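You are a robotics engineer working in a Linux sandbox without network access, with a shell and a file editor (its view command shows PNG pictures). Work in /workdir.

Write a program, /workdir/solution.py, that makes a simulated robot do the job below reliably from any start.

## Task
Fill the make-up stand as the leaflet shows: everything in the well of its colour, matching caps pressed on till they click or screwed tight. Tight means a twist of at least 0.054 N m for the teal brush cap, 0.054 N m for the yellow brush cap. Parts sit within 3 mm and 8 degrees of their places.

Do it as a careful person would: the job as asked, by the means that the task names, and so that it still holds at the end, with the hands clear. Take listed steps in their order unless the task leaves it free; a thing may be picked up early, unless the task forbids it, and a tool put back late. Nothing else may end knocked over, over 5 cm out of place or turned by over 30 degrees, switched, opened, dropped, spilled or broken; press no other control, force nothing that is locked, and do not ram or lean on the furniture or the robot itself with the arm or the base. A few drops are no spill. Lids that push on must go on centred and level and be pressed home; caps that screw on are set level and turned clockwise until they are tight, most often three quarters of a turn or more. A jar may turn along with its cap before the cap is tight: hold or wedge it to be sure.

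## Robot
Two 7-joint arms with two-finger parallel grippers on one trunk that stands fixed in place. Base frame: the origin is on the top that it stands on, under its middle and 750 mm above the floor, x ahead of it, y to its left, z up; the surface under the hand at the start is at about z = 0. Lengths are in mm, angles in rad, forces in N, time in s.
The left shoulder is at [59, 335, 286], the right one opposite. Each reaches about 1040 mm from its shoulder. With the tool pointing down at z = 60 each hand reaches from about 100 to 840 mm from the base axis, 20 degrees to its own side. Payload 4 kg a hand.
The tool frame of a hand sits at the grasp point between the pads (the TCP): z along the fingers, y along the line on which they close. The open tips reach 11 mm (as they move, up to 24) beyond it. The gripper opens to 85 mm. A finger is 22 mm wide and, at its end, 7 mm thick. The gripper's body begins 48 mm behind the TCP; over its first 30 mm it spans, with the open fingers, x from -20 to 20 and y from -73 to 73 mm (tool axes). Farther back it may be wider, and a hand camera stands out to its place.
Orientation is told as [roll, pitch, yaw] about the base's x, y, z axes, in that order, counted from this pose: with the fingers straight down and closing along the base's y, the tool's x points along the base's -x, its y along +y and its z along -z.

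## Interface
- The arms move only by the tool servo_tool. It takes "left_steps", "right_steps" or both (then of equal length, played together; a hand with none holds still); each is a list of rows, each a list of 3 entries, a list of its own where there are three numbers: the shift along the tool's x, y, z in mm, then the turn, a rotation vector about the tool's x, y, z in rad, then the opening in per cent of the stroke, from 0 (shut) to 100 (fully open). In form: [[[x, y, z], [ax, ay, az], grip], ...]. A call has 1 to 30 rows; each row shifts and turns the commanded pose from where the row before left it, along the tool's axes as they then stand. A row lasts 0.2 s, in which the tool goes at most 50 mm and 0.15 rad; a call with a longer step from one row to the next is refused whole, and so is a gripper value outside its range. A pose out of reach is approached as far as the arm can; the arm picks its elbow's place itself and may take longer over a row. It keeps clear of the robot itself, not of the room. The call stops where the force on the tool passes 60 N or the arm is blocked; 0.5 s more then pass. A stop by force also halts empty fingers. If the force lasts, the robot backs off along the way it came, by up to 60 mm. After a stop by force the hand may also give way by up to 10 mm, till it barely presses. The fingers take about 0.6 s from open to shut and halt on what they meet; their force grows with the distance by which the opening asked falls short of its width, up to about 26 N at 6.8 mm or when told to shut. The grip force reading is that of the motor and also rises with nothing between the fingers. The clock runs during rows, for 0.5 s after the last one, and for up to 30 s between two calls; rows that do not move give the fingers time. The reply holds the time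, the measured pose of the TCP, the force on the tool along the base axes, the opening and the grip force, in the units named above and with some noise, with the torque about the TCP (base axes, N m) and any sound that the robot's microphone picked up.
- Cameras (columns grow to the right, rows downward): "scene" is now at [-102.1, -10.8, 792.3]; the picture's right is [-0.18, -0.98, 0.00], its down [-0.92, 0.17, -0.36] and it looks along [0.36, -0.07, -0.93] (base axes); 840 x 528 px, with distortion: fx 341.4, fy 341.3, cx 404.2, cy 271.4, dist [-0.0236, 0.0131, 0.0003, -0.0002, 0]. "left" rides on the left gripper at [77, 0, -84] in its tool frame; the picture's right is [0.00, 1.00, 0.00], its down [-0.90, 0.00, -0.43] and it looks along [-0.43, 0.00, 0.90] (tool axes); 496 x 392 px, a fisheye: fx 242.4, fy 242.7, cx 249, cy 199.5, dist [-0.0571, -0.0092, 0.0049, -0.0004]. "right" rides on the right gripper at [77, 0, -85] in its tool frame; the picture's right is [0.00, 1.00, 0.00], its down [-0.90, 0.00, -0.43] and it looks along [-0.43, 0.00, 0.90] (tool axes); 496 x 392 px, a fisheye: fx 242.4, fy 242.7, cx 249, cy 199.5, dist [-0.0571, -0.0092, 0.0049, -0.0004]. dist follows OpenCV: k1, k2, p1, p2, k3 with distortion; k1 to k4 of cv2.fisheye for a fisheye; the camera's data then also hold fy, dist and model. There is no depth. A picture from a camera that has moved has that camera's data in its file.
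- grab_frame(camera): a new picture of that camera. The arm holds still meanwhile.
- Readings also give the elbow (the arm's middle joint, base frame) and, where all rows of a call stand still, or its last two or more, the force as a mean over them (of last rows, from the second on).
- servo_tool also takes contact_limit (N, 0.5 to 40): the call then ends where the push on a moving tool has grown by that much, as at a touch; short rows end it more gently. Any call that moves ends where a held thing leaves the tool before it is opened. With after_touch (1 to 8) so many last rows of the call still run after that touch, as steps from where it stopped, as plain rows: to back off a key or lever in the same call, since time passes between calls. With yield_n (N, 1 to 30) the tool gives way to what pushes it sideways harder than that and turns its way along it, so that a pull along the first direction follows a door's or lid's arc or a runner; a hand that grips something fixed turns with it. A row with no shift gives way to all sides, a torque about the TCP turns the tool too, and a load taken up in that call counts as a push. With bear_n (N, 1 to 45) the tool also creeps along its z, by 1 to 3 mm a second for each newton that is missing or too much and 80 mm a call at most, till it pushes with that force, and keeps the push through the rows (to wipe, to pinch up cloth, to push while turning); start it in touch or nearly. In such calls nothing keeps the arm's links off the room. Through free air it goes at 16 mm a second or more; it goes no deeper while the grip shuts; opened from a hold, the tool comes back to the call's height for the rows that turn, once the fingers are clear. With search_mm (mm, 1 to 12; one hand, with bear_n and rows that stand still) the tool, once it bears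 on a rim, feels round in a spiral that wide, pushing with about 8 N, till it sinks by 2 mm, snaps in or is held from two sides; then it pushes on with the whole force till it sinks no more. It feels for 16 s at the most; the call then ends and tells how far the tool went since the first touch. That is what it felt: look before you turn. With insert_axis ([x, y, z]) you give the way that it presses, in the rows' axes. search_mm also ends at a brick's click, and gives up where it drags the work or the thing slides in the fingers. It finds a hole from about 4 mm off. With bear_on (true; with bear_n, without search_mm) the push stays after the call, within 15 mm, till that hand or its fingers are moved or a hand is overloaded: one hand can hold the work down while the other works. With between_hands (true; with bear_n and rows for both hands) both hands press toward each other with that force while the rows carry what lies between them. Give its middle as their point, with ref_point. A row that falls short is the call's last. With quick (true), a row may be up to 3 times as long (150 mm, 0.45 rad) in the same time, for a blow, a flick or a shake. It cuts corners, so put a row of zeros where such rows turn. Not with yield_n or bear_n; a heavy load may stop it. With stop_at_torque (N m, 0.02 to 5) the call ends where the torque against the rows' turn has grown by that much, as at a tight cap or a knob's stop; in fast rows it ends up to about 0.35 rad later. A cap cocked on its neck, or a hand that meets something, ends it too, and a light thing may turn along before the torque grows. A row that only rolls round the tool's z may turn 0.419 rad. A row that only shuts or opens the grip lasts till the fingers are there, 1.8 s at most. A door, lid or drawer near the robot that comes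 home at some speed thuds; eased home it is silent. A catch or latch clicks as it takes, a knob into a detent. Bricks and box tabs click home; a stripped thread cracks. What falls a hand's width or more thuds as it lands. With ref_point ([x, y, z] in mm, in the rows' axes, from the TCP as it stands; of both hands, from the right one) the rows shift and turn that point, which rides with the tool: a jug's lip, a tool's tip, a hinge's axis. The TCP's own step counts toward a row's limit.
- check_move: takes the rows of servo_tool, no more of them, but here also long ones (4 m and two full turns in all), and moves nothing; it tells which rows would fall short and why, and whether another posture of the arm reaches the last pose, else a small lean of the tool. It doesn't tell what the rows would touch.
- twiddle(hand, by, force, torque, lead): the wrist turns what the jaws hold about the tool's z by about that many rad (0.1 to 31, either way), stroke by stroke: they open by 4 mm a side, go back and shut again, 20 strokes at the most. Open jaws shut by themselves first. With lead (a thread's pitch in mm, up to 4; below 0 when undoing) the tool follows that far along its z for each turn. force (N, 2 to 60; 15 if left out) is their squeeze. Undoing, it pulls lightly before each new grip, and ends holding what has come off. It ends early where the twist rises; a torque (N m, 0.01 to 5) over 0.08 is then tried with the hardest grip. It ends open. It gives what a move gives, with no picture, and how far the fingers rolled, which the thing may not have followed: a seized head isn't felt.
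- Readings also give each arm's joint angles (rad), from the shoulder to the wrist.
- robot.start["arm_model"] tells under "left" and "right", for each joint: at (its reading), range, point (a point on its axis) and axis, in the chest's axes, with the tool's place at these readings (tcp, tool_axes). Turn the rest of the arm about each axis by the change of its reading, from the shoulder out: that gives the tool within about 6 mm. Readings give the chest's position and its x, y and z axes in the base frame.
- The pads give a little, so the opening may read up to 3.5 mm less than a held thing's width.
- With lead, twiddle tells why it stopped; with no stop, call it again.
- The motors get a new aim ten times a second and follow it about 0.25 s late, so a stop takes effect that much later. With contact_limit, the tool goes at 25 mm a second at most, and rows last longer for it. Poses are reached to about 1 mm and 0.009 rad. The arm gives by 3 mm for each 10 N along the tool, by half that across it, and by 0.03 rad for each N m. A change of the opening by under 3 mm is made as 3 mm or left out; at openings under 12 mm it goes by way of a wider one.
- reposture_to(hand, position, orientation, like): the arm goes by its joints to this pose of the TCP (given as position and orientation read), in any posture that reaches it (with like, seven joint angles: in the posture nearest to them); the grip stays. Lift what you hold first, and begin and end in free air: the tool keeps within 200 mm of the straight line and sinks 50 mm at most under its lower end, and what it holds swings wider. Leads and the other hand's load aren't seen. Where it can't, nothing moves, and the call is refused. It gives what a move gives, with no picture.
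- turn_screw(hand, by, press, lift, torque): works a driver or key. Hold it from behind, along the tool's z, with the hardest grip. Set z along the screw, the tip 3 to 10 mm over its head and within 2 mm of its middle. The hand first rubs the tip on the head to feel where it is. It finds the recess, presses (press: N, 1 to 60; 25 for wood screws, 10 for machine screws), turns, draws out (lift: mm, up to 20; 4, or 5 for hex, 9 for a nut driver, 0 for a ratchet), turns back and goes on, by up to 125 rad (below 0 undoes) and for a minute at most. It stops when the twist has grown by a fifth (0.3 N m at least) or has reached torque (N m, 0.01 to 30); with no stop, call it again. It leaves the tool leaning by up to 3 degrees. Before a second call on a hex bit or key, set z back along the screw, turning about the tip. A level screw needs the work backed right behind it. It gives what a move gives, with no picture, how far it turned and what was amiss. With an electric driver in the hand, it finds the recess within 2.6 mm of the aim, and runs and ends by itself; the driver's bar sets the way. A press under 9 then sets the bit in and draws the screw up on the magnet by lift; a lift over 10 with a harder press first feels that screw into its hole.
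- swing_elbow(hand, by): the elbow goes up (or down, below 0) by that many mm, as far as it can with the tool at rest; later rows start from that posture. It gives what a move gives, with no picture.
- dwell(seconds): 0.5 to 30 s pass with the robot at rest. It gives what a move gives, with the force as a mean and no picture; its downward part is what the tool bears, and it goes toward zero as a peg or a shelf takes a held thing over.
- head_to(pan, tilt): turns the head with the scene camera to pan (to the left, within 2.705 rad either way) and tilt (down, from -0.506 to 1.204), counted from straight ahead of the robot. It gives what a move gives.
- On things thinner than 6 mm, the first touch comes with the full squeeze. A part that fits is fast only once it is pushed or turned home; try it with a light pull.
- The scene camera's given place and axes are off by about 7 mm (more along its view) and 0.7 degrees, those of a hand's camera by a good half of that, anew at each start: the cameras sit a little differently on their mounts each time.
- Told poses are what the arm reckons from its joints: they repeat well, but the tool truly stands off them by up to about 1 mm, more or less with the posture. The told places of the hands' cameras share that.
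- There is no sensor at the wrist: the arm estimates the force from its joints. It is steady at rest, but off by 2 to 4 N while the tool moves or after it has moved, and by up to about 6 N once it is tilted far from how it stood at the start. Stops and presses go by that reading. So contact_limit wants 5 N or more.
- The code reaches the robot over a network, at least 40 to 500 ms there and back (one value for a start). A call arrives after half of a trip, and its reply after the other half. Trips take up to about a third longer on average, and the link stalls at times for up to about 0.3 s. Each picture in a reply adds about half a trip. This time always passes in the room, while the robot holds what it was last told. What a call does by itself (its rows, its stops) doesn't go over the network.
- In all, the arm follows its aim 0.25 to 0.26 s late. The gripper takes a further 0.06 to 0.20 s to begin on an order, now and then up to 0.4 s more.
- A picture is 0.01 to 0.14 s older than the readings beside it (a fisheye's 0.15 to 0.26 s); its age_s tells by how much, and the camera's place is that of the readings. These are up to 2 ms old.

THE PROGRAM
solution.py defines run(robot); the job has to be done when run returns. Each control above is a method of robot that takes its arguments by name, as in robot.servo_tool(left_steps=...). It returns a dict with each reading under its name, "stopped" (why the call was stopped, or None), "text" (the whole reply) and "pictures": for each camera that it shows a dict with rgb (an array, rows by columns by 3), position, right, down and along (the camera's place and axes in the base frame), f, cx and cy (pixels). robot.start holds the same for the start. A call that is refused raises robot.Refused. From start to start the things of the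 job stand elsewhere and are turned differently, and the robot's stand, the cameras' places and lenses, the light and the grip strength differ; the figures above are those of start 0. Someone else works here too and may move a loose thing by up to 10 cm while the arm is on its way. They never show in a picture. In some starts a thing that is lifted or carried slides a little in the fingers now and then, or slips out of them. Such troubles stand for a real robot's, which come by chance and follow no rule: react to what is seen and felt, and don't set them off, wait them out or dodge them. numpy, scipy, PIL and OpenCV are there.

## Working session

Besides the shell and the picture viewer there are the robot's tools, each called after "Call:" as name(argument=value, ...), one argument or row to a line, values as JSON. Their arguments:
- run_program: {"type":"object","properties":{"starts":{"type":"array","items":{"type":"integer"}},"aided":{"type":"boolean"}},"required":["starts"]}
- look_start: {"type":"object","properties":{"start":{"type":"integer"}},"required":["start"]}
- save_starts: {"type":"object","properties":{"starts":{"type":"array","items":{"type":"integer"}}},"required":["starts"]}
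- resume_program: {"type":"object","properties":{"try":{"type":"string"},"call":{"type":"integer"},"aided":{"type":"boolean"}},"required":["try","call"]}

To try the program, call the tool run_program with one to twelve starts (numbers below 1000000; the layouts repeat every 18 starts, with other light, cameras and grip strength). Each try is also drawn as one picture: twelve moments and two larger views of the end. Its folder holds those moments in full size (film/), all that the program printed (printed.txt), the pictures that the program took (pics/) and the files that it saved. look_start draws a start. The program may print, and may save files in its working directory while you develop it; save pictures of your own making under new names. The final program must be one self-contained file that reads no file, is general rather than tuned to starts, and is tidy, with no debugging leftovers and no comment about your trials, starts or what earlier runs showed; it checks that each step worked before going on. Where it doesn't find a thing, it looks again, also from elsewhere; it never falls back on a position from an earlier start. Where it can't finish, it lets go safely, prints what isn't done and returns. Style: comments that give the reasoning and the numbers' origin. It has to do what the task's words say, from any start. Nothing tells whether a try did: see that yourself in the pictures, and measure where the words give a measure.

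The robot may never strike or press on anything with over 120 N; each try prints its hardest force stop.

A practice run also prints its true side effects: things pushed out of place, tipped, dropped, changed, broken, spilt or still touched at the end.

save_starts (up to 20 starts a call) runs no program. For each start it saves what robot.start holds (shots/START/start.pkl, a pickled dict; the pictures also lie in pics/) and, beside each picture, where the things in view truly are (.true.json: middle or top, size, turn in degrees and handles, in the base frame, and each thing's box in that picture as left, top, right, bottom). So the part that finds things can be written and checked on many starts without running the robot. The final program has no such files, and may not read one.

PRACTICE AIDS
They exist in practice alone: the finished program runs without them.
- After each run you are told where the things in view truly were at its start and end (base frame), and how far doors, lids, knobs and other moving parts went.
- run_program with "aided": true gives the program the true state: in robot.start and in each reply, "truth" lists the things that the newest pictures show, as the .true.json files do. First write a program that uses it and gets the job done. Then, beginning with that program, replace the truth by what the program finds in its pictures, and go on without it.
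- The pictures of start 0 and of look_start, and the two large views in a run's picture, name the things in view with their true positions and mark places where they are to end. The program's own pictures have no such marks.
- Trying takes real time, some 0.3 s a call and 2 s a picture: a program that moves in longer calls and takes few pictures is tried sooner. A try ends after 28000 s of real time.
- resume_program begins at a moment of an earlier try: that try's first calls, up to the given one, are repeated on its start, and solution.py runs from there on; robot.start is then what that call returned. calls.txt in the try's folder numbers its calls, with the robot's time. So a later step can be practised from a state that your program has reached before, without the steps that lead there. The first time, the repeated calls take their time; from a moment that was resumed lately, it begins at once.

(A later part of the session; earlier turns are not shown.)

```bash
cd /workdir && cat src/d_find.py src/e_scene.py
```

```text
from c_view import *
# ---------------------------------------------------------------------------------------------
# Finding things
# ---------------------------------------------------------------------------------------------

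# gain: the area (mm2 a view) that speaks for a pose. share: how much of the coloured pieces has their colour, less
# what spills over the outline. whole: how much of all the `area` in sight has the right paints.
Match = namedtuple("Match", "gain share whole area frame")
LEAST_SHARE = {"nail polish": 0.45, "brush cap": 0.4, "lipstick": 0.25, "lipstick cap": 0.4, "blusher brush": 0.3}
CELL = 3.0
TABLE = np.stack(np.meshgrid(np.arange(0, 760, CELL), np.arange(-720, 800, CELL), 0.0, indexing="ij"), -1)[:, :, 0]


def likeness(views, masks, paint, points):
    """How much these points look like this paint, on average in the views that show them."""
    total = count = 0
    for view, mask in zip(views, masks):
        pixels = view.project(points)
        shown = sample(mask, pixels)
        total, count = total + shown * sample(view.paints[paint], pixels), count + shown
    return total / np.maximum(count, 1)


def on_map(image, points):
    """Look points up in a map of the table."""
    cells = (np.asarray(points)[..., :2] - TABLE[0, 0, :2]) / CELL
    return sample(image, np.clip(cells, 0, np.array(image.shape) - 1)[..., ::-1])


def locate(views, marks, yaws, where=True):
    """The flat pose at which marks of (paint, point, weight) fit the views best, and how well (up to 1)."""
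    maps = {}
    for paint, point, _ in marks:
        if (paint, point[2]) not in maps:
            seen = likeness(views, [view.usable for view in views], paint, TABLE + point[2] * EZ)
            maps[paint, point[2]] = cv2.blur(seen.astype(np.float32), (3, 3))
    best, frame = -np.inf, None
    for yaw in yaws:
        total = 0
        for paint, point, weight in marks:
            cells = np.rint(turn(yaw * EZ) @ point / CELL).astype(int)
            total = total + weight * np.roll(maps[paint, point[2]], -cells[:2], (0, 1))
        _, score, _, (j, i) = cv2.minMaxLoc(np.where(where, total, -99))
        if score > best:
            best, frame = score, flat_pose(*TABLE[i, j], yaw)
    return frame, best / sum(max(weight, 0) for _, _, weight in marks)


def find_board(views, hand):
    """The wooden board on this hand's side, or None."""
    edge = [(i * BOARD_HALF[0], j * BOARD_HALF[1]) for i in (-1, -0.5, 0, 0.5, 1) for j in (-1, -0.5, 0, 0.5, 1)
            if max(abs(i), abs(j)) == 1]
    marks = [("wood", (x * size, y * size, BOARD_TOP), weight)
             for x, y in edge for size, weight in ((0.5, 0.5), (0.95, 1), (1.05, -1))]
    side = TABLE[..., 1] > 0 if hand == "left" else TABLE[..., 1] < 0
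    frame, score = locate(views, marks, np.radians(np.arange(-30, 31, 3)), side)
    if score < 0.35:
        return None
    board = Thing(hand + " board", [box_piece("wood", BOARD_HALF, BOARD_TOP)])
    board.frame = level(fit(board, frame, views, [view.usable for view in views], level_prior(0)))
    return board


def find_leaflet(views):
    """The pose of the middle of the leaflet's foot (x away from the robot), by its print; or None."""
    printed = [(193, 128), (92, 128), (-120, 134), (-180, 134), (179, 82), (163, 82), (148, 70), (132, 70),
               (42, 92), (42, 70), (-22, 82), (-39, 82), (-59, 92), (-57, 70), (-72, 70), (-20, 60), (-45, 50),
               (-80, 55), (-125, 82), (-151, 82), (-175, 82), (-118, 55), (-141, 55), (-162, 55), (-184, 55)]
    blank = [(u, 15) for u in (185, 90, -10, -60, -110, -150, -190)] + \
            [(u, 110) for u in (160, 120, 65, 10, -20, -85, -120, -150, -185)] + \
            [(u, 92) for u in (110, 80, 15, -92)] + [(-30, 128), (-70, 128), (-15, 35), (-95, 35)]
    cos, sin = np.cos(LEAFLET_SLOPE), np.sin(LEAFLET_SLOPE)
    marks = [("ink", (up * cos, left, up * sin + 2), weight)
             for points, weight in ((printed, 1), (blank, -1)) for left, up in points]
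    frame, score = locate(views, marks, np.radians(np.arange(-30, 31, 1.5)))
    return frame if score > 0.3 else None


def find_trolley(views, board):
    """The pose of the trolley's castor nearest to the robot's middle, or None. It stands beyond the left board."""
    marks = [("hole", (0, 0, 14), 1), ("black", (0, 0, 14), 1), ("black", (0, 186, 14), 1)]
    for angle in np.arange(6) * np.pi / 3:
        marks += [("black", (*8 * heading(angle)[:2], 14), 0.5), ("black", (*36 * heading(angle)[:2], 14), -1)]
    ahead, left, _ = np.moveaxis(TABLE - board.frame[:3, 3], -1, 0)
    frame, score = locate(views, marks, [0.0], (abs(ahead) < 150) & (left > 120) & (left < 330))
    return frame if score > 0.25 else None


def find_cloth(views, board):
    """A map of the distance (mm, below 0 inside) to the dark heap of washing beyond the right board."""
    light = np.zeros(TABLE.shape[:2], bool)
    for view in views:
        pixels = view.project(TABLE + 5 * EZ)
        light |= (sample(view.usable, pixels) > 0) & (sample(view.paints["dark"], pixels) < 0.5)
    ahead, left, _ = np.moveaxis(TABLE - board.frame[:3, 3], -1, 0)
    dark = (~light & (left < -BOARD_HALF[1]) & (ahead > -BOARD_HALF[0])).astype(np.uint8)
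    dark = cv2.morphologyEx(dark, cv2.MORPH_CLOSE, np.ones((3, 3), np.uint8))
    dark = cv2.morphologyEx(dark, cv2.MORPH_OPEN, cv2.getStructuringElement(cv2.MORPH_ELLIPSE, (15, 15)))
    dark = cv2.morphologyEx(dark, cv2.MORPH_CLOSE, np.ones((15, 15), np.uint8))
    return CELL * (cv2.distanceTransform(1 - dark, cv2.DIST_L2, 5) - cv2.distanceTransform(dark, cv2.DIST_L2, 5))


def level(frame):
    return flat_pose(*frame[:3, 3], yaw_of(frame))


def level_prior(floor):
    return lambda frame: np.array([(frame[2, 3] - floor) / 0.5, frame[0, 2] / 0.002, frame[1, 2] / 0.002])


def resting_prior(part, frame):
    """Holds a part at the height and slope that it has in this pose."""
    height = apply(frame, part.core)[2]

    def prior(trial):
        slope = (trial[2, :3] - frame[2, :3]) / 0.004
        return np.append(slope, (apply(trial, part.core)[2] - height) / 0.5)
    return prior


def match(part, frame, views, masks):
    """How well a pose fits. Wrong paint inside the outline counts little, as the glossy parts mirror the room."""
    (own, own_area), (rest, rest_area), (beyond, _) = np.mean(
        [view.match(part, frame, mask) for view, mask in zip(views, masks)], 0)
    share = (own - beyond) / max(own_area, 50)
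    gain = own + np.clip(2 * share, 0, 1) * rest - 0.4 * (own_area - own + rest_area - rest) - beyond
    return Match(gain, share, (own + rest) / max(own_area + rest_area, 1), own_area + rest_area, frame)


def end_sign(part, frame, view, mask):
    """How much a view shows the mark of a part's end where this pose puts it: a brush, a neck or a dark mouth."""
    if part.kind == "brush cap":
        tips = apply(frame, [(x, y, -17) for x in (-6, -3, 0, 3, 6) for y in (-6, -3, 0, 3, 6)])
        return likeness([view], [mask], part.colour, tips).max()
    if part.kind == "nail polish":
        return match(part, frame, [view], [mask]).gain / 150        # mm2, the neck's area
    eye = unit(apply(inverse(frame), view.frame[:3, 3]))
    clarity = ramp(-eye[2] * view.scale(frame[:3, 3]), 0.25, 0.5)       # from the pixels to the mm across the end
    if part.kind != "lipstick cap" or not clarity:
        return 0.0
    inside = apply(frame, round_piece("", (0, 1.5), (0, 3), (0, 4.5), (0, 6))[1])
    side = round_piece("", *((z, part.radius) for z in range(6, 40, 8)))[1]
    inside, side = (sample(view.rgb.max(2), view.project(points))[sample(mask, view.project(points)) > 0] for points in
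                    (inside[inside[:, 2] > frame[2, 3] - 2], apply(frame, side[unit(side[:, :2]) @ unit(eye[:2]) > 0.5])))
    if len(inside) < 30 or len(side) < 5:
        return 0.0
    # A mouth is darker beside the cap's side, and less even, than a closed end: this is under 0.16 or over 0.24.
    low, quarter, high = np.percentile(inside, (15, 25, 85)) + 0.005
    return clarity * np.clip(np.log(0.19 / (quarter / (np.median(side) + 0.005) * low / high)), -1, 1)


def end_evidence(part, frame, views, masks):
    """Above 0 where the views show that a part points as in this pose, below 0 where it points the other way."""
    return np.mean([end_sign(part, frame, view, mask) - end_sign(part, part.reversed(frame), view, mask)
                    for view, mask in zip(views, masks)])


def search_part(part, views, others, floor_at, where):
    """The best Match of a part in a region of the table, or None."""
    twins = [other for other in others if other.colour == part.colour]
    clear = [view.open_to(None, twins) for view in views]
    seeds = np.zeros(TABLE.shape[:2], np.uint8)
    floor = TABLE[where] + floor_at(TABLE[where])[:, None] * EZ
    for height in (part.radius, part.core[2], 0.55 * part.high[2]):
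        seeds[where] |= likeness(views, clear, part.colour, floor + height * EZ) > 0.33
    count, labels = cv2.connectedComponents(seeds)

    # Points just inside the part's thick pieces must show their paints from every side.
    probes = [(paint, points.mean(0) + 0.8 * (points[::7] - points.mean(0)))
              for paint, points in part.pieces if paint not in ("white", "hole") and points[:, 0].max() > 5]
    lying = [part.lying(0, 0, 0, yaw) for yaw in np.radians(np.arange(0, 360, 15))]
    standing = [part.standing(0, 0, 0, yaw) for yaw in np.radians(np.arange(0, 90 if part.square else 1, 15))]
    guesses = []
    for label in range(1, count):
        places = floor[labels[where] == label]
        if len(places) < 6:
            continue
        scores = np.array([np.mean(np.hstack([likeness(views, clear, paint, places[:, None] + apply(base, points))
                                              for paint, points in probes]), 1) for base in lying + standing])
        best = scores.max(1)
        first = np.argmax(best[:24])
        for group in [(first + k + np.arange(-2, 3)) % 24 for k in (0, 6, 12, 18)] + [np.arange(24, len(best))]:
            k = group[np.argmax(best[group])]
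            guesses.append((best[k], shifted((lying + standing)[k], np.median(places[scores[k] > best[k] - 0.01], 0))))
    guesses.sort(key=lambda guess: -guess[0])

    found = []
    for score, frame in guesses[:10]:
        if score > max(0.25, guesses[0][0] - 0.4):
            masks = [mask & view.open_to(part.middle(frame), others) for view, mask in zip(views, clear)]
            found.append((settle_fit(part, frame, views, masks, floor_at), masks))
    if not found:
        return None
    best, masks = max(found, key=lambda item: item[0].gain)
    if end_evidence(part, best.frame, views, masks) < (0 if part.kind == "lipstick cap" else -0.1):
        best = settle_fit(part, part.reversed(best.frame), views, masks, floor_at)
    return best if best.share > LEAST_SHARE[part.kind] else None


def seen_apart(part, a, b, views):
    """By how many pixels at most the ends of a part's thick pieces differ between two poses."""
    ends = [(0, 0, 0), (0, 0, part.high[2])]
    return max(norm(view.project(apply(a, ends)) - view.project(apply(b, ends))).max() * view.shows(part.middle(a))
               for view in views)


def settle_fit(part, frame, views, masks, floor_at):
    """Fit a part as resting flat; as leaning on something only where the views clearly say so."""
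    free = fit(part, frame, views, masks, resting_prior(part, frame), (6, 4))
    free = fit(part, free, views, masks, no_prior, (4, 3, 2))
    core = apply(free, part.core)
    floor = floor_at(core + [5 * heading(angle) for angle in range(6)]).max()
    if abs(free[2, 2]) > 0.7:
        flat = part.standing(*core[:2], floor, yaw_of(free))
    else:
        flat = part.lying(*core[:2], floor, np.arctan2(free[1, 2], free[0, 2]))
    flat = fit(part, flat, views, masks, resting_prior(part, flat), (3, 2))
    as_flat, as_free = match(part, flat, views, masks), match(part, free, views, masks)
    leaning = (as_free.gain > as_flat.gain and seen_apart(part, flat, free, views) > 1.5
               and abs(free[2, 2]) < np.cos(np.radians(10)))
    return as_free if leaning else as_flat
from d_find import *
# ---------------------------------------------------------------------------------------------
# What the robot must keep clear of
# ---------------------------------------------------------------------------------------------

CLUTTER_TOP = 126.0     # the tallest loose thing, the blusher brush, ends 122 mm over the table
HOVER = 146.0           # between places, the lowest point of a hand and its load keeps to this height


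def block(frame, low, high, margin, rounding=0.0):
    low, high = np.array(low, float), np.array(high, float)
    return frame @ pose(at=(low + high) / 2), (high - low) / 2, rounding, margin


def post(frame, x, y, radius, top, margin):
    return block(frame, (x - radius, y - radius, 0), (x + radius, y + radius, top), margin, radius)


def blocks_of(part, frame, margin):
    return [block(frame, points.min(0), points.max(0), margin,
                  2.5 if part.square and paint == part.colour else points[:, 0].max())
            for paint, points in part.pieces if paint != "hole"]


def balls_of(part, frame):
    """Balls along a part's axis, about as thick as it is."""
    balls = []
    for paint, points in part.pieces:
        radius = points[:, 0].max()
        low, high = points[:, 2].min(), points[:, 2].max()
        inset = min(0.7 * radius, (high - low) / 2)
        if paint != "hole":
            balls += [(*apply(frame, z * EZ), radius) for z in np.linspace(low + inset, high - inset, 3)]
    return np.array(balls)


class Solids:
    """Blocks with rounded upright edges and a safety margin. The robot is tested against them as balls."""

    def __init__(self, blocks):
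        frames, self.half, self.rounding, self.margin = (np.array(column, np.float32) for column in zip(*blocks))
        self.back, self.middle = np.linalg.inv(frames), frames[:, :3, 3]
        self.extent = (abs(frames[:, :3, :3]) @ self.half[..., None])[..., 0] + self.margin[:, None]

    def gaps(self, points, radii, enough):
        """The gap (mm) round each ball, up to `enough`."""
        flat = points.reshape(-1, 3).astype(np.float32)
        reach = self.extent + np.max(radii) + enough
        near = ((self.middle + reach > flat.min(0)) & (self.middle - reach < flat.max(0))).all(1)
        x, y, z = np.moveaxis(abs(self.back[near, :3, :3] @ flat.T + self.back[near, :3, 3:])
                              - self.half[near, :, None], 1, 0)

        def corner(a, b):
            return np.sqrt(np.maximum(a, 0) ** 2 + np.maximum(b, 0) ** 2) + np.minimum(np.maximum(a, b), 0)

        rounding = self.rounding[near, None]
        distance = corner(corner(x + rounding, y + rounding) - rounding, z) - self.margin[near, None]
        return np.minimum(distance.min(0, initial=1e4).reshape(points.shape[:-1]) - radii, enough)


class Scene:
    """Where everything is, as last seen. A part's frame is None while its place is unknown."""

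    def __init__(self):
        self.stand, self.boards, self.room, self.cloth = make_stand(), {}, None, None
        self.parts = [Part(colour, kind) for kind in STEPS for colour in WELLS
                      if WELLS[colour][0] == HOSTS.get(kind, kind)]
        self.placed = {}        # the poses of the parts in the stand, in the stand's frame
        self.done, self.given_up, self.carried = set(), set(), None

    def host(self, part):
        """The part that this cap goes on; None for what isn't a cap."""
        return next((p for p in self.parts if (p.colour, p.kind) == (part.colour, HOSTS.get(part.kind))), None)

    def cap_on(self, part):
        return next((cap for cap in self.placed if self.host(cap) is part), None)

    def missing(self):
        return [part for part in self.parts if part.frame is None and part not in (self.carried, *self.given_up)]

    def place(self, part, frame):
        part.frame, part.sunk = frame, max(STAND_TOP - frame[2, 3], 0.1)
        self.placed[part] = inverse(self.stand.frame) @ frame

    def lose(self, part):
        part.last_seen, part.frame, part.sunk = part.middle(), None, None
        self.placed.pop(part, None)
        self.done.discard(part)

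    def goal(self, part):
        host = self.host(part)
        if host in self.placed:
            return flat_pose(*host.frame[:2, 3], SEATS[part.kind], yaw_of(self.stand.frame))
        return self.stand.frame @ pose(at=(*WELLS[part.colour][1], SEATS[part.kind]))

    def move_stand(self, frame):
        """Give the stand a new pose, with all that is in it; tell how far (mm) its corners have gone."""
        before, corners = self.stand.frame, self.stand.pieces[0][1]
        self.stand.frame = flat_pose(*frame[:2, 3], 0, yaw_of(frame))
        for part, inside in self.placed.items():
            part.frame = self.stand.frame @ inside
        return np.inf if before is None else norm(apply(self.stand.frame, corners) - apply(before, corners)).max()

    def others(self, *left_out):
        return [part for part in self.parts if part.frame is not None and part not in left_out]

    def floor_at(self, points):
        """The height of the table, a board or the stand at these points."""
        return np.max([thing.high[2] * (abs(apply(inverse(thing.frame), points)[..., :2]) < thing.high[:2]).all(-1)
                       for thing in (self.stand, *self.boards.values())], 0)

    def furnish(self, leaflet, castor):
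        """The fixed obstacles. What wasn't seen is taken to be as near as it could be."""
        base, left, right = np.eye(4), self.boards["left"].frame, self.boards["right"].frame
        left, right = pose(at=left[:3, 3]), pose(at=right[:3, 3])
        if leaflet is None:
            card = block(between(left, right, 0.5), (125, -290, 0), (400, 290, 265), 10)
        else:
            card = block(leaflet @ pose(turn((np.pi / 2 - LEAFLET_SLOPE) * EY)),
                         (0, -LEAFLET_HALF, 0), (150, LEAFLET_HALF, LEAFLET_HEIGHT), 12)
        castor = shifted(left, (-15, 175, 0)) if castor is None else castor
        self.room = Solids([
            card,
            block(castor, (10, -20, 50), (373, 216, 724), 7),           # the trolley's trays
            block(castor, (-10, -12, 35), (20, 200, 724), 7), post(castor, 0, 0, 18, 40, 3),        # its legs
            block(left, (290, -1500, 0), (900, 1500, 90), 10),          # ornaments along the wall
            block(left, (350, -1500, 0), (900, 1500, 1500), 10),        # the wall
            block(base, (250, -1500, 840), (1200, 1500, 1500), 10),     # its shelf
            block(right, (-100, -900, 0), (600, -280, 250), 10),        # the washing and the baskets
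            post(base, 0, 0, 42, 900, 8), post(base, 60, 330, 50, 330, 8), post(base, 60, -330, 50, 330, 8),
        ])

    def ground(self, *more):
        """Flat tops are known to a fraction of a mm, so the fingertips may come very near."""
        return Solids([block(np.eye(4), (-2000, -2000, -500), (2000, 2000, 0), 1.2),
                       block(self.stand.frame, self.stand.low, self.stand.high, 2.5),
                       *(block(board.frame, board.low, board.high, 1.2) for board in self.boards.values()), *more])

    def clutter(self, *left_out, nudge=0.0):
        """Fittings and parts. The fingers may roll a part that lies loose aside by `nudge` mm."""
        blocks = [post(self.boards[hand].frame, *fitting, 1.5) for hand in HANDS for fitting in FITTINGS[hand]]
        for part in self.others(*left_out):
            blocks += blocks_of(part, part.frame, 2.0 - nudge * (abs(part.frame[2, 2]) < 0.7))
        return Solids(blocks)

    def over_cloth(self, points):
        """The height of points over the heap of washing, whose rise from its edge was found by touch."""
        if self.cloth is None:
            return points[..., 2]
        inside = np.maximum(-on_map(self.cloth, points) - 3, 0)
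        return points[..., 2] - np.minimum(0.4 * inside + 0.003 * inside ** 2, 180)

    def room_gaps(self, points, radii, enough):
        over = self.over_cloth(points)
        return np.minimum(self.room.gaps(points, radii, enough), np.where(points[..., 2] - over > 12, over - radii, 1e4))
```

```bash
cd /workdir && cat src/f_arm.py
```

```text
from e_scene import *
# ---------------------------------------------------------------------------------------------
# Moving the arms
# ---------------------------------------------------------------------------------------------

STROKE = 85.0
TOUCHED = "changed by as much"      # the words by which a reply tells that its contact limit was met
# Balls (x, y, z, radius in the tool frame) round the gripper's body, its plug, the cameras and the wrist.
HAND_BODY = np.array([(0, 0, -112, 42), (-40, 0, -100, 24), (74, 0, -98, 32), (54, 24, -150, 30), (54, -24, -150, 30),
                      (0, 0, -160, 46), (0, 0, -205, 46), (0, 0, -250, 48), (0, 0, -309, 66)], float)
# A way is either a line of poses for the servo or a list of swings of the joints; `trail` has all postures passed.
Route = namedtuple("Route", "line swings trail")


@lru_cache(None)
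def hand_balls(width):
    """The hand as a few balls that enclose it."""
    tip = finger_tip(width)
    finger = np.array([(0, width / 2 + 5, tip - 9, 15), (0, width / 2 + 12, tip - 30, 19),
                       (0, width / 2 + 18, tip - 52, 23), (0, 40, -68, 30)])
    return np.vstack([finger, finger * (1, -1, 1, 1), HAND_BODY])


@lru_cache(None)
def hand_points(width):
    """The hand in detail: the fingers and the palm as balls without size on their faces."""
    points = []
    for spacing, grid in hand_blocks(width):
        for axis in range(3):
            first, last = np.take(grid, 0, axis), np.take(grid, 1, axis)
            grid = np.linspace(first, last, int(norm(last - first).max() / spacing) + 2, axis=axis)
        outer = np.ones(grid.shape[:3], bool)
        outer[1:-1, 1:-1, 1:-1] = False
        points.append(np.pad(grid[outer], ((0, 0), (0, 1))))
    return np.vstack(points + [HAND_BODY])


def hover_over(tool, balls):
    """The tool pose straight over this one at which it may travel."""
    return shifted(tool, (HOVER - (apply(tool, balls[:, :3])[:, 2] - balls[:, 3]).min()) * EZ)


def steps_between(a, b, length, angle):
    """The shares of the way from a to b at which even steps of at most this size end."""
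    count = int(np.ceil(max(*np.divide(apart(a, b), (length, angle)), 1e-6)))
    return np.arange(1, count + 1) / count


def ball_gaps(points, radii, others):
    """For each posture of one arm, its least gap to the balls (points, radii) of the other."""
    centres, sizes = others[0].reshape(-1, 3), np.broadcast_to(others[1], others[0].shape[:-1]).ravel()
    return np.array([(cdist(row, centres) - sizes - radii[:, None]).min() for row in points])


class Arm:
    """One arm. `aim` is the pose that the servo was last told, `held` that of a held part in the tool frame."""

    def __init__(self, robot, readings, scene, hand):
        self.robot, self.readings, self.scene, self.hand = robot, readings, scene, hand
        chest = pose(np.array(readings["chest axes"]).T, readings["chest position"])
        self.chain = Chain(readings["arm_model"][hand], chest)
        self.aim, self.opening = self.tool, STROKE
        self.side, self.mount, self.other = np.sign(self.chain.shoulder[1]), np.eye(4), None
        self.held, self.load = None, np.zeros((0, 4))
        self.way_back = []      # the places by which the hand gets out of the clutter

    def hold(self, part, held):
        self.scene.carried, self.held = part, held
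        self.load = balls_of(part, held) if part else np.zeros((0, 4))

    @property
    def tool(self):
        axes = Rotation.from_euler("xyz", self.readings[self.hand + "_orientation"]).as_matrix() @ TOOL_DOWN
        return pose(axes, self.readings[self.hand + "_position"])

    @property
    def joints(self):
        return np.array(self.readings[self.hand + "_joint angles"])

    @property
    def width(self):
        return float(np.clip(self.readings[self.hand + "_gripper_width"], 0, STROKE))

    # ---- servo ------------------------------------------------------------------------------

    def play(self, poses, still=0, **options):
        """Send one row for each pose, and so many still ones. Gives the text of the replies."""
        poses, text = list(poses) + [poses[-1] if poses else self.aim] * still, ""
        for first in range(0, len(poses), 30):
            rows = []
            for goal in poses[first:first + 30]:
                step, self.aim = inverse(self.aim) @ goal, goal
                rows.append([step[:3, 3].round(6).tolist(), turn_of(step[:3, :3]).round(8).tolist(),
                             100 * self.opening / STROKE])
            reply = self.robot.servo_tool(**{self.hand + "_steps": rows}, **options)
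            self.readings.update(reply)
            text += reply["text"]
            miss = np.array(apart(self.aim, self.tool))
            short = any(miss > (2.5, 0.02)) if "out of reach" in text else not options and any(miss > (10, 0.08))
            if reply["stopped"] or short:
                self.aim = self.tool
                if TOUCHED in text:
                    break
                raise Hitch(f"the {self.hand} arm stopped: {reply['stopped'] or 'it fell short'}")
        return text

    def rows_to(self, goals, length, angle):
        """The poses of the rows along straight lines. They are shorter where a joint would turn by over 0.2 rad,
        since the servo then lets the elbow go its own way."""
        poses, joints = [self.aim], self.joints
        for start, goal in zip([self.aim, *goals], goals):
            for share in steps_between(start, goal, length, angle):
                end = between(start, goal, share)
                before, joints = joints, self.chain.follow(joints, end)[0]
                count = min(int(abs(joints - before).max() / 0.2) + 1, 5)
                poses += [between(poses[-1], end, (k + 1) / count) for k in range(count)]
        return poses[1:]

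    def move(self, *goals, speed=1.0):
        """Go through free air. The last row is split up so that the arm stops without a swing."""
        poses = self.rows_to(goals, 48 * speed, 0.145 * speed)
        poses.insert(-1, between([self.aim, *poses][-2], poses[-1], 0.75))
        self.play(poses, still=2)
        self.aim = between(self.aim, self.tool, 0.4)    # the servo's aim shows only in readings that stick by 0.5 mm

    def feel(self, *goals, limit, step=5.0, still=0):
        """Go slowly till the push grows by `limit` N. Gives the text of the replies."""
        return self.play(self.rows_to(goals, step, 0.03), still, contact_limit=limit)

    def grip(self, opening):
        self.opening = opening
        self.play([], still=2)

    def withdraw(self):
        places, self.way_back = self.way_back, []
        if places:
            self.move(*(pose(self.aim[:3, :3], place) for place in places), speed=0.4)

    def twiddle(self, by, torque, lead):
        """Turn what stands between the fingers. Gives how far they rolled and whether the torque was reached."""
        reply = self.robot.twiddle(hand=self.hand, by=by, force=15, torque=torque, **({"lead": lead} if lead else {}))
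        self.readings.update(reply)
        self.aim, self.opening = self.tool, self.width
        rolled = re.search(r"fingers rolled: *-?([\d.]*\d)", reply["text"])
        return float(rolled[1]) if rolled else 0.0, "rose to the torque" in reply["text"]

    # ---- planning ---------------------------------------------------------------------------

    def links(self, joints):
        """The balls round the upper arm, the elbow and the forearm for a batch of postures, and the tool's poses."""
        tool, points, _ = self.chain.forward(joints)
        elbow, wrist = points[:, 3], tool[:, :3, 3] - self.chain.hand * tool[:, :3, 2]
        centres = np.concatenate([np.linspace(self.chain.shoulder + 0 * elbow, elbow, 9, axis=1)[:, 1:],
                                  np.linspace(elbow, wrist, 7, axis=1)[:, 1:-1]], 1)
        return centres, np.array([56, 54, 52, 52, 52, 54, 60, 80, 60, 52, 50, 50, 54]), tool

    def body(self, joints):
        """The balls round the whole arm with its load."""
        centres, radii, tool = self.links(joints)
        hand = np.vstack([hand_balls(round(self.width)), hand_balls(round(self.opening))[:8], self.load])
        return np.concatenate([centres, apply(tool, hand[:, :3])], 1), np.append(radii, hand[:, 3])

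    def strain(self, joints):
        """How awkward each posture is: near a stop, near a lock or near the furniture. Infinite if it won't do."""
        centres, radii, tool = self.links(joints)
        slack, agility, elbow = self.chain.slack(joints), self.chain.agility(joints), centres[:, 7]
        # The elbow may be off its planned place, most of all near a joint's stop, from which the servo steers away.
        stray = np.outer(8 + 25 * ramp(-slack, -0.35, -0.2), 1 - abs(np.arange(-4, 6)) / 7)
        room = (self.scene.room_gaps(centres[:, 3:], radii[3:], 110) - stray).min(1)    # less the balls at its base
        own = (norm(apply(tool, HAND_BODY[:, :3])[:, :, None] - centres[:, None, :7])
               - HAND_BODY[:, 3:] - radii[:7]).min((1, 2))
        cost = (ramp(-slack, -0.5, 0) + 1.5 * ramp(-room, -75, 0) ** 2 + ramp(-agility, -0.12, 0)
                + ramp(-elbow[:, 2], -650, 0) + ramp(-self.side * elbow[:, 1], -150, 50))
        fine = (slack > 0.06) & (agility > 0.035) & (room > 0) & (own > 10) & (elbow[:, 2] > 330)
        return np.where(fine, cost, np.inf)

    def trace(self, joints, path):
        """Follow a path from postures at its start. Of those that can: the worst strain, and all postures passed."""
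        trail, cost = np.zeros((len(joints), 0, 7)), np.zeros(len(joints))
        poses = path[:1] + [between(a, b, share) for a, b in zip(path, path[1:])
                            for share in steps_between(a, b, 60, 0.25)]
        for goal in poses:
            if not len(joints):
                break
            joints = self.chain.follow(joints, goal, 2)
            cost = np.maximum(cost, self.strain(joints))
            keep = np.isfinite(cost)
            joints, cost, trail = joints[keep], cost[keep], np.concatenate([trail, joints[:, None]], 1)[keep]
        return cost, trail

    def stances(self, path):
        if not all(len(self.chain.postures(goal)) for goal in path[1:]):
            return np.zeros(0), np.zeros((0, 1, 7))
        return self.trace(self.chain.postures(path[0]), path)

    def passes(self, trail, avoid):
        """Whether the arm can travel through these postures over the clutter, and past the balls to avoid."""
        points, radii = self.body(trail)
        lowest = (points[..., 2] - radii).min(1)
        # Between the ends of its way the arm lags and cuts corners.
        lag = np.minimum(25, 0.1 * np.minimum(norm(points - points[0]), norm(points - points[-1])))
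        gaps = (self.scene.room_gaps(points[:, 3:], radii[3:], 30) - lag[:, 3:]).min(1)
        if lowest.min() < min(CLUTTER_TOP, lowest[0] - 2) or gaps.min() < min(0, gaps[0] - 1):
            return False
        return avoid is None or (gaps := ball_gaps(points, radii, avoid)).min() > min(10, gaps[0] - 1)

    def lines(self, goal):
        """Ways for the servo to a pose: straight, or in an arch, on which the hand may roll the long way round."""
        yield [goal]
        for rise, roll in product((40, 120), (0, 2 * np.pi, -2 * np.pi)):
            yield [shifted(between(self.aim, goal, share), rise * np.sin(np.pi * share) * EZ)
                   @ pose(turn(share * roll * EZ)) for share in np.arange(1, 9) / 8]

    def swing(self, a, b, avoid):
        """The postures passed when the joints turn evenly from a to b; None if that way isn't free."""
        trail = np.linspace(a, b, int(abs(b - a) @ (12, 12, 10, 10, 6, 6, 2)) + 3)
        return trail if self.passes(trail[::4], avoid) and self.passes(trail, avoid) else None

    def route(self, path, avoid=None, end_off=None, tried=()):
        """A Route to the start of a path after which the arm can follow it; or None.

        The way keeps off the balls `avoid`, and its end off the balls `end_off`. No swing ends in a `tried` posture.
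        """
        def ranked(costs, trails):
            if end_off is not None and len(costs):
                costs = np.where(ball_gaps(*self.body(trails[:, -1]), end_off) > 10, costs, np.inf)
            return [(costs[k], trails[k]) for k in np.argsort(costs) if np.isfinite(costs[k])]

        def untried(joints):
            return all(abs(joints - other).max() > 0.3 for other in tried)

        costs, trails = self.stances(path)
        # Bending the wrist over to its other side sweeps the hand widest.
        ends = ranked(costs + abs(trails[:, 0] - self.joints) @ (0.15, 0.3, 0.15, 0.2, 0.3, 0.8, 0.1), trails)
        good_enough = np.inf if tried or not ends else ends[0][0] + 0.4
        fallback = None
        for line in self.lines(path[0]) if len(costs) else ():
            for cost, trail in ranked(*self.trace(self.joints[None], [self.aim, *line, *path[1:]])):
                arrival = sum(len(steps_between(a, b, 60, 0.25)) for a, b in zip([self.aim, *line], line))
                if self.passes(trail[:arrival + 1], avoid):
                    if self.strain(trail[arrival:]).max() < good_enough:
                        return Route(line, [], trail)
                    fallback = fallback or Route(line, [], trail)
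        for _, trail in [end for end in ends if untried(end[1][0])][:6]:
            direct = self.swing(self.joints, trail[0], avoid)
            if direct is not None:
                return Route([], [direct], np.vstack([direct, trail]))
        # No direct way: try by way of postures scattered ever wider round the middle of it.
        chance = np.random.default_rng(len(tried))
        for spread, (_, trail) in product(np.linspace(0.15, 1.0, 80), () if fallback else ends[:4]):
            via = (self.joints + trail[0]) / 2 + spread * chance.normal(size=7) * (1, 0.6, 1, 0.6, 1, 1, 1)
            if np.isfinite(self.strain(via[None])[0]):
                first = self.swing(self.joints, via, avoid)
                second = None if first is None else self.swing(via, trail[0], avoid)
                if second is not None:
                    return Route([], [first, second], np.vstack([first, second, trail]))
        return fallback

    # ---- travel -----------------------------------------------------------------------------

    def reposture(self, trail):
        """Swing through postures, in pieces that bulge less than reposture_to allows (200 mm; 50 mm down)."""
        tools = self.chain.forward(trail)[0]
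        places = tools[:, :3, 3]
        bulge = norm(places - np.linspace(places[0], places[-1], len(places))).max()
        if len(trail) > 4 and (bulge > 150 or places[:, 2].min() < places[[0, -1], 2].min() - 30):
            self.reposture(trail[:len(trail) // 2 + 1])
            self.reposture(trail[len(trail) // 2:])
            return
        reply = self.robot.reposture_to(
            hand=self.hand, position=places[-1].tolist(), like=trail[-1].tolist(),
            orientation=Rotation.from_matrix(tools[-1, :3, :3] @ TOOL_DOWN).as_euler("xyz").tolist())
        self.readings.update(reply)
        self.aim = between(tools[-1], self.tool, 1.0 if reply["stopped"] else 0.4)
        if reply["stopped"]:
            raise Hitch(f"the {self.hand} arm stopped: {reply['stopped']}")

    def travel(self, path, avoid=None, end_off=None):
        """Go to the first pose of a path, in a posture from which the arm can follow the rest."""
        tried = []
        while len(tried) < 6 and (route := self.route(path, avoid, end_off, tried)):
            if avoid is None:
                self.other.make_way(*self.body(route.trail))
            if route.line:
                self.move(*route.line)
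                if len(self.trace(self.joints[None], path)[0]):
                    return
            # A swing ends only near the posture asked, or is refused; either way the rest is planned anew.
            tried.append(route.swings[-1][-1] if route.swings else self.joints)
            with suppress(self.robot.Refused):
                for trail in route.swings:
                    self.reposture(trail)
        raise NoWay(f"the {self.hand} arm has no free way to {np.rint(path[0][:3, 3])}")

    def make_way(self, points, radii):
        """Get well out of the balls that the other arm will sweep, over this arm's own side of the table."""
        balls = np.vstack([hand_balls(round(self.width)), self.load])
        for margin in (90, 30):
            swept = points, radii + margin
            if ball_gaps(*self.body(self.joints), swept)[0] > 0:
                return
            facing, rests = yaw_of(self.tool @ pose(TOOL_DOWN)), []
            for x, y, yaw in product((280, 380, 200, 480), (330, 260, 400, 190, 120), (0, 1.5, -1.5)):
                rest = flat_pose(x, self.side * y, 280, facing + yaw) @ pose(TOOL_DOWN)
                hand = apply(rest, balls[:, :3])
                if (len(rests) < 4 and ball_gaps(hand[None], balls[:, 3], swept)[0] > 15
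                        and self.scene.room_gaps(hand, balls[:, 3], 40).min() > margin / 3):
                    costs, trails = self.stances([rest])
                    if len(costs) and (ball_gaps(*self.body(trails[:, 0]), swept) > 15 + 20 * costs).any():
                        rests.append(rest)
            for rest in rests:
                with suppress(NoWay):
                    self.travel([rest], self.other.body(self.other.joints), swept)
                    return
        raise NoWay(f"the {self.hand} arm can't make way")
```

```bash
cd /workdir && cat src/g_plan.py
```

```text
from f_arm import *
# ---------------------------------------------------------------------------------------------
# Choosing grips. Costs are in arbitrary points; about 4 stand for a whole extra move of the part.
# ---------------------------------------------------------------------------------------------

@dataclass(eq=False)
class Grip:
    cost: float
    tool: np.ndarray        # the tool's pose in the part's frame
    slant: tuple = ()       # the lean (degrees) from the part's axis, and on which side the camera is
    blind: bool = False     # the camera can't tell which way the part points as the hand comes near


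# A grip on a part at rest. The paths lead from the gripping pose up, with open fingers and with the part.
Hold = namedtuple("Hold", "arm grip opening empty loaded")
# Take a part by this hold to a pose on the table, or (spot = None) to its place in the stand.
Transfer = namedtuple("Transfer", "hold spot")
STEEPEST = 1.08         # the tool leans no more (rad), or the wrist would come down among the clutter
CAMERA = np.array([77.0, 0.0, -84.0])       # in the tool frame
BACK_OFF = 40.0         # the open fingers come and go along their own length for so many mm


def cheapest(options, *tests, haste=0.3):
    """The (cost, item) that is about the cheapest after all tests, or None.

    A test gives an extra cost and a new item, or None. The slow tests are run only on what looks best so far.
    """
    heap = [(cost, number, 0, item) for number, (cost, item) in enumerate(options)]
    heapify(heap)
    while heap:
        cost, number, passed, item = heappop(heap)
        if passed == len(tests):
            return cost + haste * passed, item
        result = tests[passed](item)
        if result:
            heappush(heap, (cost + result[0] - haste, number, passed + 1, result[1]))
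    return None


@lru_cache(None)
def grips_of(kind):
    """All grips across a part's axis, from its top (lean 0) round to aslant from its foot."""
    part = Part("blue", kind)
    first, last = GRIP_ZONES[kind]
    solid = Solids(blocks_of(part, np.eye(4), 0))
    hand = hand_points(2 * part.radius + 1)
    heights = np.arange(first + 0.25, last, 0.5)
    lowest = 3 + max(STAND_TOP - SEATS[kind], 0)        # pads at this height just clear the stand's top
    grips = []
    for lean in (0, 12, 24, 35, 45, 55, 70, 90, 102, 114, 126, 140):
        sin, cos = np.sin(np.radians(lean)), np.cos(np.radians(lean))
        # How far the pads' leading corner gets past the axis: fully, down to what it lies on, or down to a board beside it.
        for past in {round(p, 1) for p in (11 * abs(cos) + 8 * sin, part.radius - 1.6, 5.4, 3.4) if lean > 30 or p > 10}:
            for bottom in np.arange(lowest % 5 - 20, last, 2.5 if lean == 90 and past < part.radius else 5):
                tip = np.array([11 * abs(cos) - past, 0, bottom + 11 * sin])
                axes = axes_from((-sin, 0, -cos), EY)
                across, _, along = ((heights[:, None] * EZ - tip) @ axes).T
                held = heights[(abs(across) < 11) & (along < 0) & (along > -37.5)]
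                length = len(held) / 2
                tool = pose(axes, tip - finger_tip(2 * part.radius) * axes[:, 2])
                if length >= 5 and solid.gaps(apply(tool, hand[:, :3]), hand[:, 3], 1).min() > 0:
                    cost = (0.04 * max(14 - length, 0) ** 2 + 0.02 * max(24 - length, 0) + 0.5 * max(7.8 - past, 0)
                            + 0.02 * abs(held.mean() - 0.42 * part.high[2]))
                    for flip, turned in enumerate((tool, tool @ pose(turn(np.pi * EZ)))):
                        eye = apply(turned, CAMERA - BACK_OFF * EZ) - part.core
                        blind = kind == "lipstick cap" and abs(eye[2]) - part.core[2] < 0.3 * norm(eye)
                        grips.append(Grip(cost, turned, (lean, flip), blind))
    return grips


class Site:
    """A part at rest in one pose, and the ways in which a hand can hold it there."""

    def __init__(self, scene, part, frame, shunned, without=(), nudge=0.0):
        self.scene, self.part, self.frame, self.shunned = scene, part, frame, shunned
        self.floor = scene.floor_at(part.middle(frame) + [30 * heading(angle) for angle in range(6)]).min() + 1.2
        self.in_stand = norm((scene.goal(part) - frame)[:3, 3]) < 8
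        under = [p for p in (scene.host(part),) if p in scene.placed and self.in_stand]
        self.ground = scene.ground(*(post(np.eye(4), *frame[:2, 3], 1.4 * p.radius, frame[2, 3], 2) for p in under))
        self.clutter = scene.clutter(part, *under, *without, nudge=nudge)
        self.strains, self.hold = {}, lru_cache(None)(self.find_hold)
        if part.square:
            rolls = np.arange(4) * np.pi / 2
        elif abs(frame[2, 2]) > 0.9:
            rolls = np.radians(np.arange(0, 360, 15))
        else:                   # round the roll at which the fingers close level
            rolls = np.arctan2(frame[2, 1], frame[2, 0]) + np.radians([0, 8, -8, 15, -15, 25, -25, 40, -40])
        self.frames = frame @ np.array([pose(turn(roll * EZ)) for roll in rolls])
        self.way_out = self.find_way_out()

    def find_way_out(self):
        """Shifts that bring the part out from under the trolley or the like, before it can be lifted."""
        balls = balls_of(self.part, self.frame)

        def headroom(shift):
            rising = balls[:, :3] + shift + np.arange(0, 130, 15)[:, None, None] * EZ
            return self.scene.room.gaps(rising, balls[:, 3], 60).min()

        def worth(shift):
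            sliding = balls[:, :3] + np.linspace(14 * EZ, shift, 5)[:, None]
            return headroom(shift) + 4 * self.clutter.gaps(sliding, balls[:, 3], 2).min()

        if headroom(0) > 4:
            return []
        return [14 * EZ, max((35 * heading(angle) + 20 * EZ for angle in np.radians(np.arange(0, 360, 15))), key=worth)]

    def find_hold(self, arm, grip):
        """The best (cost, Hold) with this grip, at any roll about the part's axis; or None."""
        width = 2 * self.part.radius
        tools = self.frames @ grip.tool
        tilts = np.arccos(np.clip(-tools[:, 2, 2], -1, 1))
        spans = norm(apply(tools, [-arm.chain.hand * EZ])[:, 0] - arm.chain.shoulder)
        tips = [(x, y, finger_tip(width)) for x in (-11, 11) for y in (-width / 2 - 10, width / 2 + 10)]
        options = []
        for roll in np.flatnonzero((tilts < STEEPEST) & (abs(spans - 475) < 235)
                                   & (apply(tools, tips)[..., 2].min(1) > self.floor)):
            if self.strains.get((arm, grip.slant, roll), 0) < np.inf:
                turning = np.arccos(np.clip((np.sum(tools[roll, :3, :3] * arm.aim[:3, :3]) - 1) / 2, -1, 1))
                failures = sum(norm(tools[roll, :3, 3] - tool[:3, 3]) < 25 and apart(tools[roll], tool)[1] < 0.3
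                               for tool in self.shunned)
                options.append((tilts[roll] ** 2 + 0.1 * turning + 2.5 * failures, roll))

        def clear_of_room(roll):
            tool = tools[roll]
            back = shifted(tool, -BACK_OFF * tool[:3, 2])
            balls = hand_balls(width + 12)
            empty = [tool, back, hover_over(back, balls)]
            loaded = [tool] + [shifted(tool, shift) for shift in self.way_out]
            loaded.append(hover_over(loaded[-1], np.vstack([balls, balls_of(self.part, inverse(grip.tool))])))
            gap = min(self.scene.room_gaps(apply(np.array(poses), tested[:, :3]), tested[:, 3], 20).min()
                      for poses, tested in (([tool, back], HAND_BODY), ([empty[-1], loaded[-1]], balls)))
            return (1.5 * (1 - gap / 20) ** 2, (roll, empty, loaded)) if gap > 0 else None

        def clear_of_clutter(item):
            roll, empty, loaded = item
            shut = self.gap(width, [loaded[0]]) and self.gap(width, along_path(loaded, (15, 35, 60, 90)))
            for spare, price in ((6, 0), (2.5, 0.5)):       # mm beside the part for each open finger
                opening = width + 2 * spare
                gap = shut and self.gap(opening, along_path(empty, (0, 12, 25, 40, 60, 85)))
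                if gap:
                    return price + 1.5 * (1 - min(gap, shut) / 8) ** 2, (roll, Hold(arm, grip, opening, empty, loaded))
            return None

        def within_reach(item):
            roll, hold = item
            if (arm, grip.slant, roll) not in self.strains:
                costs, _ = arm.stances(hold.empty[::-1] + hold.loaded[1:])
                self.strains[arm, grip.slant, roll] = costs.min(initial=np.inf)
            strain = self.strains[arm, grip.slant, roll]
            return (strain, hold) if strain < np.inf else None

        return cheapest(options, clear_of_room, clear_of_clutter, within_reach)

    def gap(self, width, tools):
        """The hand's least gap to the clutter at these poses, up to 8 mm; 0 if it touches anything."""
        hand = hand_points(width)
        points = apply(np.array(tools), hand[:, :3])
        low = points[..., 2] - hand[:, 3] < CLUTTER_TOP
        if not low.any():
            return 8.0
        points, radii = points[low], np.broadcast_to(hand[:, 3], low.shape)[low]
        if self.ground.gaps(points, radii, 1).min() < 0 or (self.scene.over_cloth(points) - radii).min() < -2:
            return 0.0
        return max(min(solids.gaps(points, radii, 8).min() for solids in (self.clutter, self.scene.room)), 0.0)


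def along_path(path, distances):
    """The poses at these distances along a path without turns."""
    places = np.array([tool[:3, 3] for tool in path])
    way = np.append(0, np.cumsum(norm(np.diff(places, axis=0))))
    return [pose(path[0][:3, :3], [np.interp(d, way, column) for column in places.T]) for d in distances]


class Planner:
    def __init__(self, scene, arms):
        self.scene, self.arms = scene, arms
        self.shunned = []       # tool poses at which something went wrong

    def site(self, part, frame, **options):
        return Site(self.scene, part, frame, self.shunned, **options)

    def link(self, start, end):
        """The best (cost, Hold at the start) that suits both sites; or None."""
        slopes = np.arccos(np.clip([start.frame[2, 2], end.frame[2, 2]], -1, 1))
        grips = grips_of(start.part.kind)
        least_tilts = slopes - np.radians([grip.slant[:1] for grip in grips])
        firmness = 2.5 if end.in_stand else 1       # fitting a part takes a better grip than moving it
        unsure = 8 * (start.part.pointing < 0.15)
        options = [(firmness * grip.cost + unsure * grip.blind + 6 * (arm.side * start.frame[1, 3] < -60) + tilts @ tilts,
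                    (arm, grip, tilts ** 2))
                   for grip, tilts in zip(grips, least_tilts) if abs(tilts).max() < STEEPEST for arm in self.arms]

        def at_start(item):
            found = start.hold(*item[:2])
            return found and (found[0] - item[2][0], (*item, found[1]))

        def at_end(item):
            found = end.hold(*item[:2])
            return found and (found[0] - item[2][1], item[3])

        return cheapest(options, at_start, at_end, haste=0.8)

    def spots(self, part, near):
        """(cost, pose) for free places at which to put a part down, so that it can be taken from its top end."""
        scene = self.scene
        clutter = scene.clutter(part)
        grid = np.stack(np.meshgrid(np.arange(150, 461, 15), np.arange(-390, 391, 15), 0.0), -1).reshape(-1, 3)
        grid[:, 2] = scene.floor_at(grid)
        grid = grid[grid[:, 2] < STAND_TOP]
        poses = [(0.0, part.lying(0, 0, 0, yaw)) for yaw in np.radians(np.arange(0, 360, 30))]
        if part.kind in ("nail polish", "lipstick", "lipstick cap"):
            poses.append((0.0 if part.square else 1.5, np.eye(4)))      # slim things might topple
        found = []
        for price, frame in poses:
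            # The part, and room for the fingers beside it, must be on one level.
            area = [(0, y, z) for y in (-24, 0, 24) for z in np.linspace(part.low[2] - 8, part.high[2] + 8, 5)]
            area = apply(frame, area) if frame[2, 2] < 0.5 else [26 * heading(a) for a in range(6)] + [0 * EZ]
            points = grid[:, None] + np.multiply(area, (1, 1, 0)) + 8 * EZ
            gap = np.minimum(clutter.gaps(points, 0, 30), scene.room.gaps(points + 40 * EZ, 30, 30)).min(1)
            free = (gap > 2) & (scene.floor_at(points) == grid[:, 2:]).all(1) & (scene.over_cloth(points) > 7).all(1)
            wrists = grid + 330 * unit(frame[:3, 2] + EZ)
            unease = np.min([abs(norm(wrists - arm.chain.shoulder) - 450) for arm in self.arms], 0)
            roomy = scene.room_gaps(wrists, 75, 60)
            free &= (unease < 170) & (roomy > 0)
            cost = (price + 1.5 * (1 - gap / 30) ** 2 + norm((grid - near)[:, :2]) / 300 + (unease / 170) ** 2
                    + (1 - roomy / 60) + ((grid[:, 0] - 320) / 130) ** 2)
            for _ in range(3):
                if free.any():
                    best = np.flatnonzero(free)[np.argmin(cost[free])]
                    found.append((cost[best], shifted(frame, grid[best])))
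                    free &= norm(grid - grid[best]) > 70
        return found

    def detour(self, start, sure=True, away_from=None):
        """The best (cost, Transfer) from a site to a free spot; if sure, to one from which the stand can be reached."""
        part = start.part
        goal = self.site(part, self.scene.goal(part))

        def there(frame):
            site = self.site(part, frame)
            found = self.link(start, site)
            return found and (found[0], (site, found[1]))

        def onward(item):
            found = self.link(item[0], goal) if sure else (0.0,)
            return found and (found[0], Transfer(item[1], item[0].frame))

        spots = [(cost, frame) for cost, frame in self.spots(part, part.middle())
                 if away_from is None or norm(part.middle(frame) - away_from) > 150]
        return self.link(start, start) and cheapest(spots, there, onward, haste=3.5)

    def transfer(self, part, **options):
        """The next move that brings a part nearer to its place, or None."""
        start = self.site(part, part.frame, **options)
        direct = self.link(start, self.site(part, self.scene.goal(part)))
        # The slope of a leaning part isn't seen well enough to fit it anywhere, so it is laid flat first.
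        leaning = 0.12 < abs(part.frame[2, 2]) < 0.99
        plans = [(direct[0] + 20 * leaning, Transfer(direct[1], None))] if direct else []
        if not plans or plans[0][0] > 9:
            found = self.detour(start)
            if not found and not plans and part.frame[2, 2] < 0.99:
                found = self.detour(start, sure=False)
            plans += [found] if found else []
        return min(plans, key=lambda plan: plan[0])[1] if plans else None

    def next_move(self, parts):
        """(part, Transfer) for the first of these parts that can be taken, else for what is in its way; or None."""
        for nudge, part in product((0, 8), parts):
            found = self.transfer(part, nudge=nudge)
            if found:
                return part, found
        for part in parts:
            near = [p for p in self.scene.others(part, *self.scene.placed) if norm(p.middle() - part.middle()) < 260
                    or norm(p.middle() - self.scene.goal(part)[:3, 3]) < 140]
            for without in [(p,) for p in near] + list(combinations(near, 2)):
                start = self.site(part, part.frame, without=without, nudge=8)
                for other in without if self.link(start, start) else ():
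                    found = self.detour(self.site(other, other.frame, nudge=8), False, part.middle())
                    if found:
                        return other, found[1]
        return None
```

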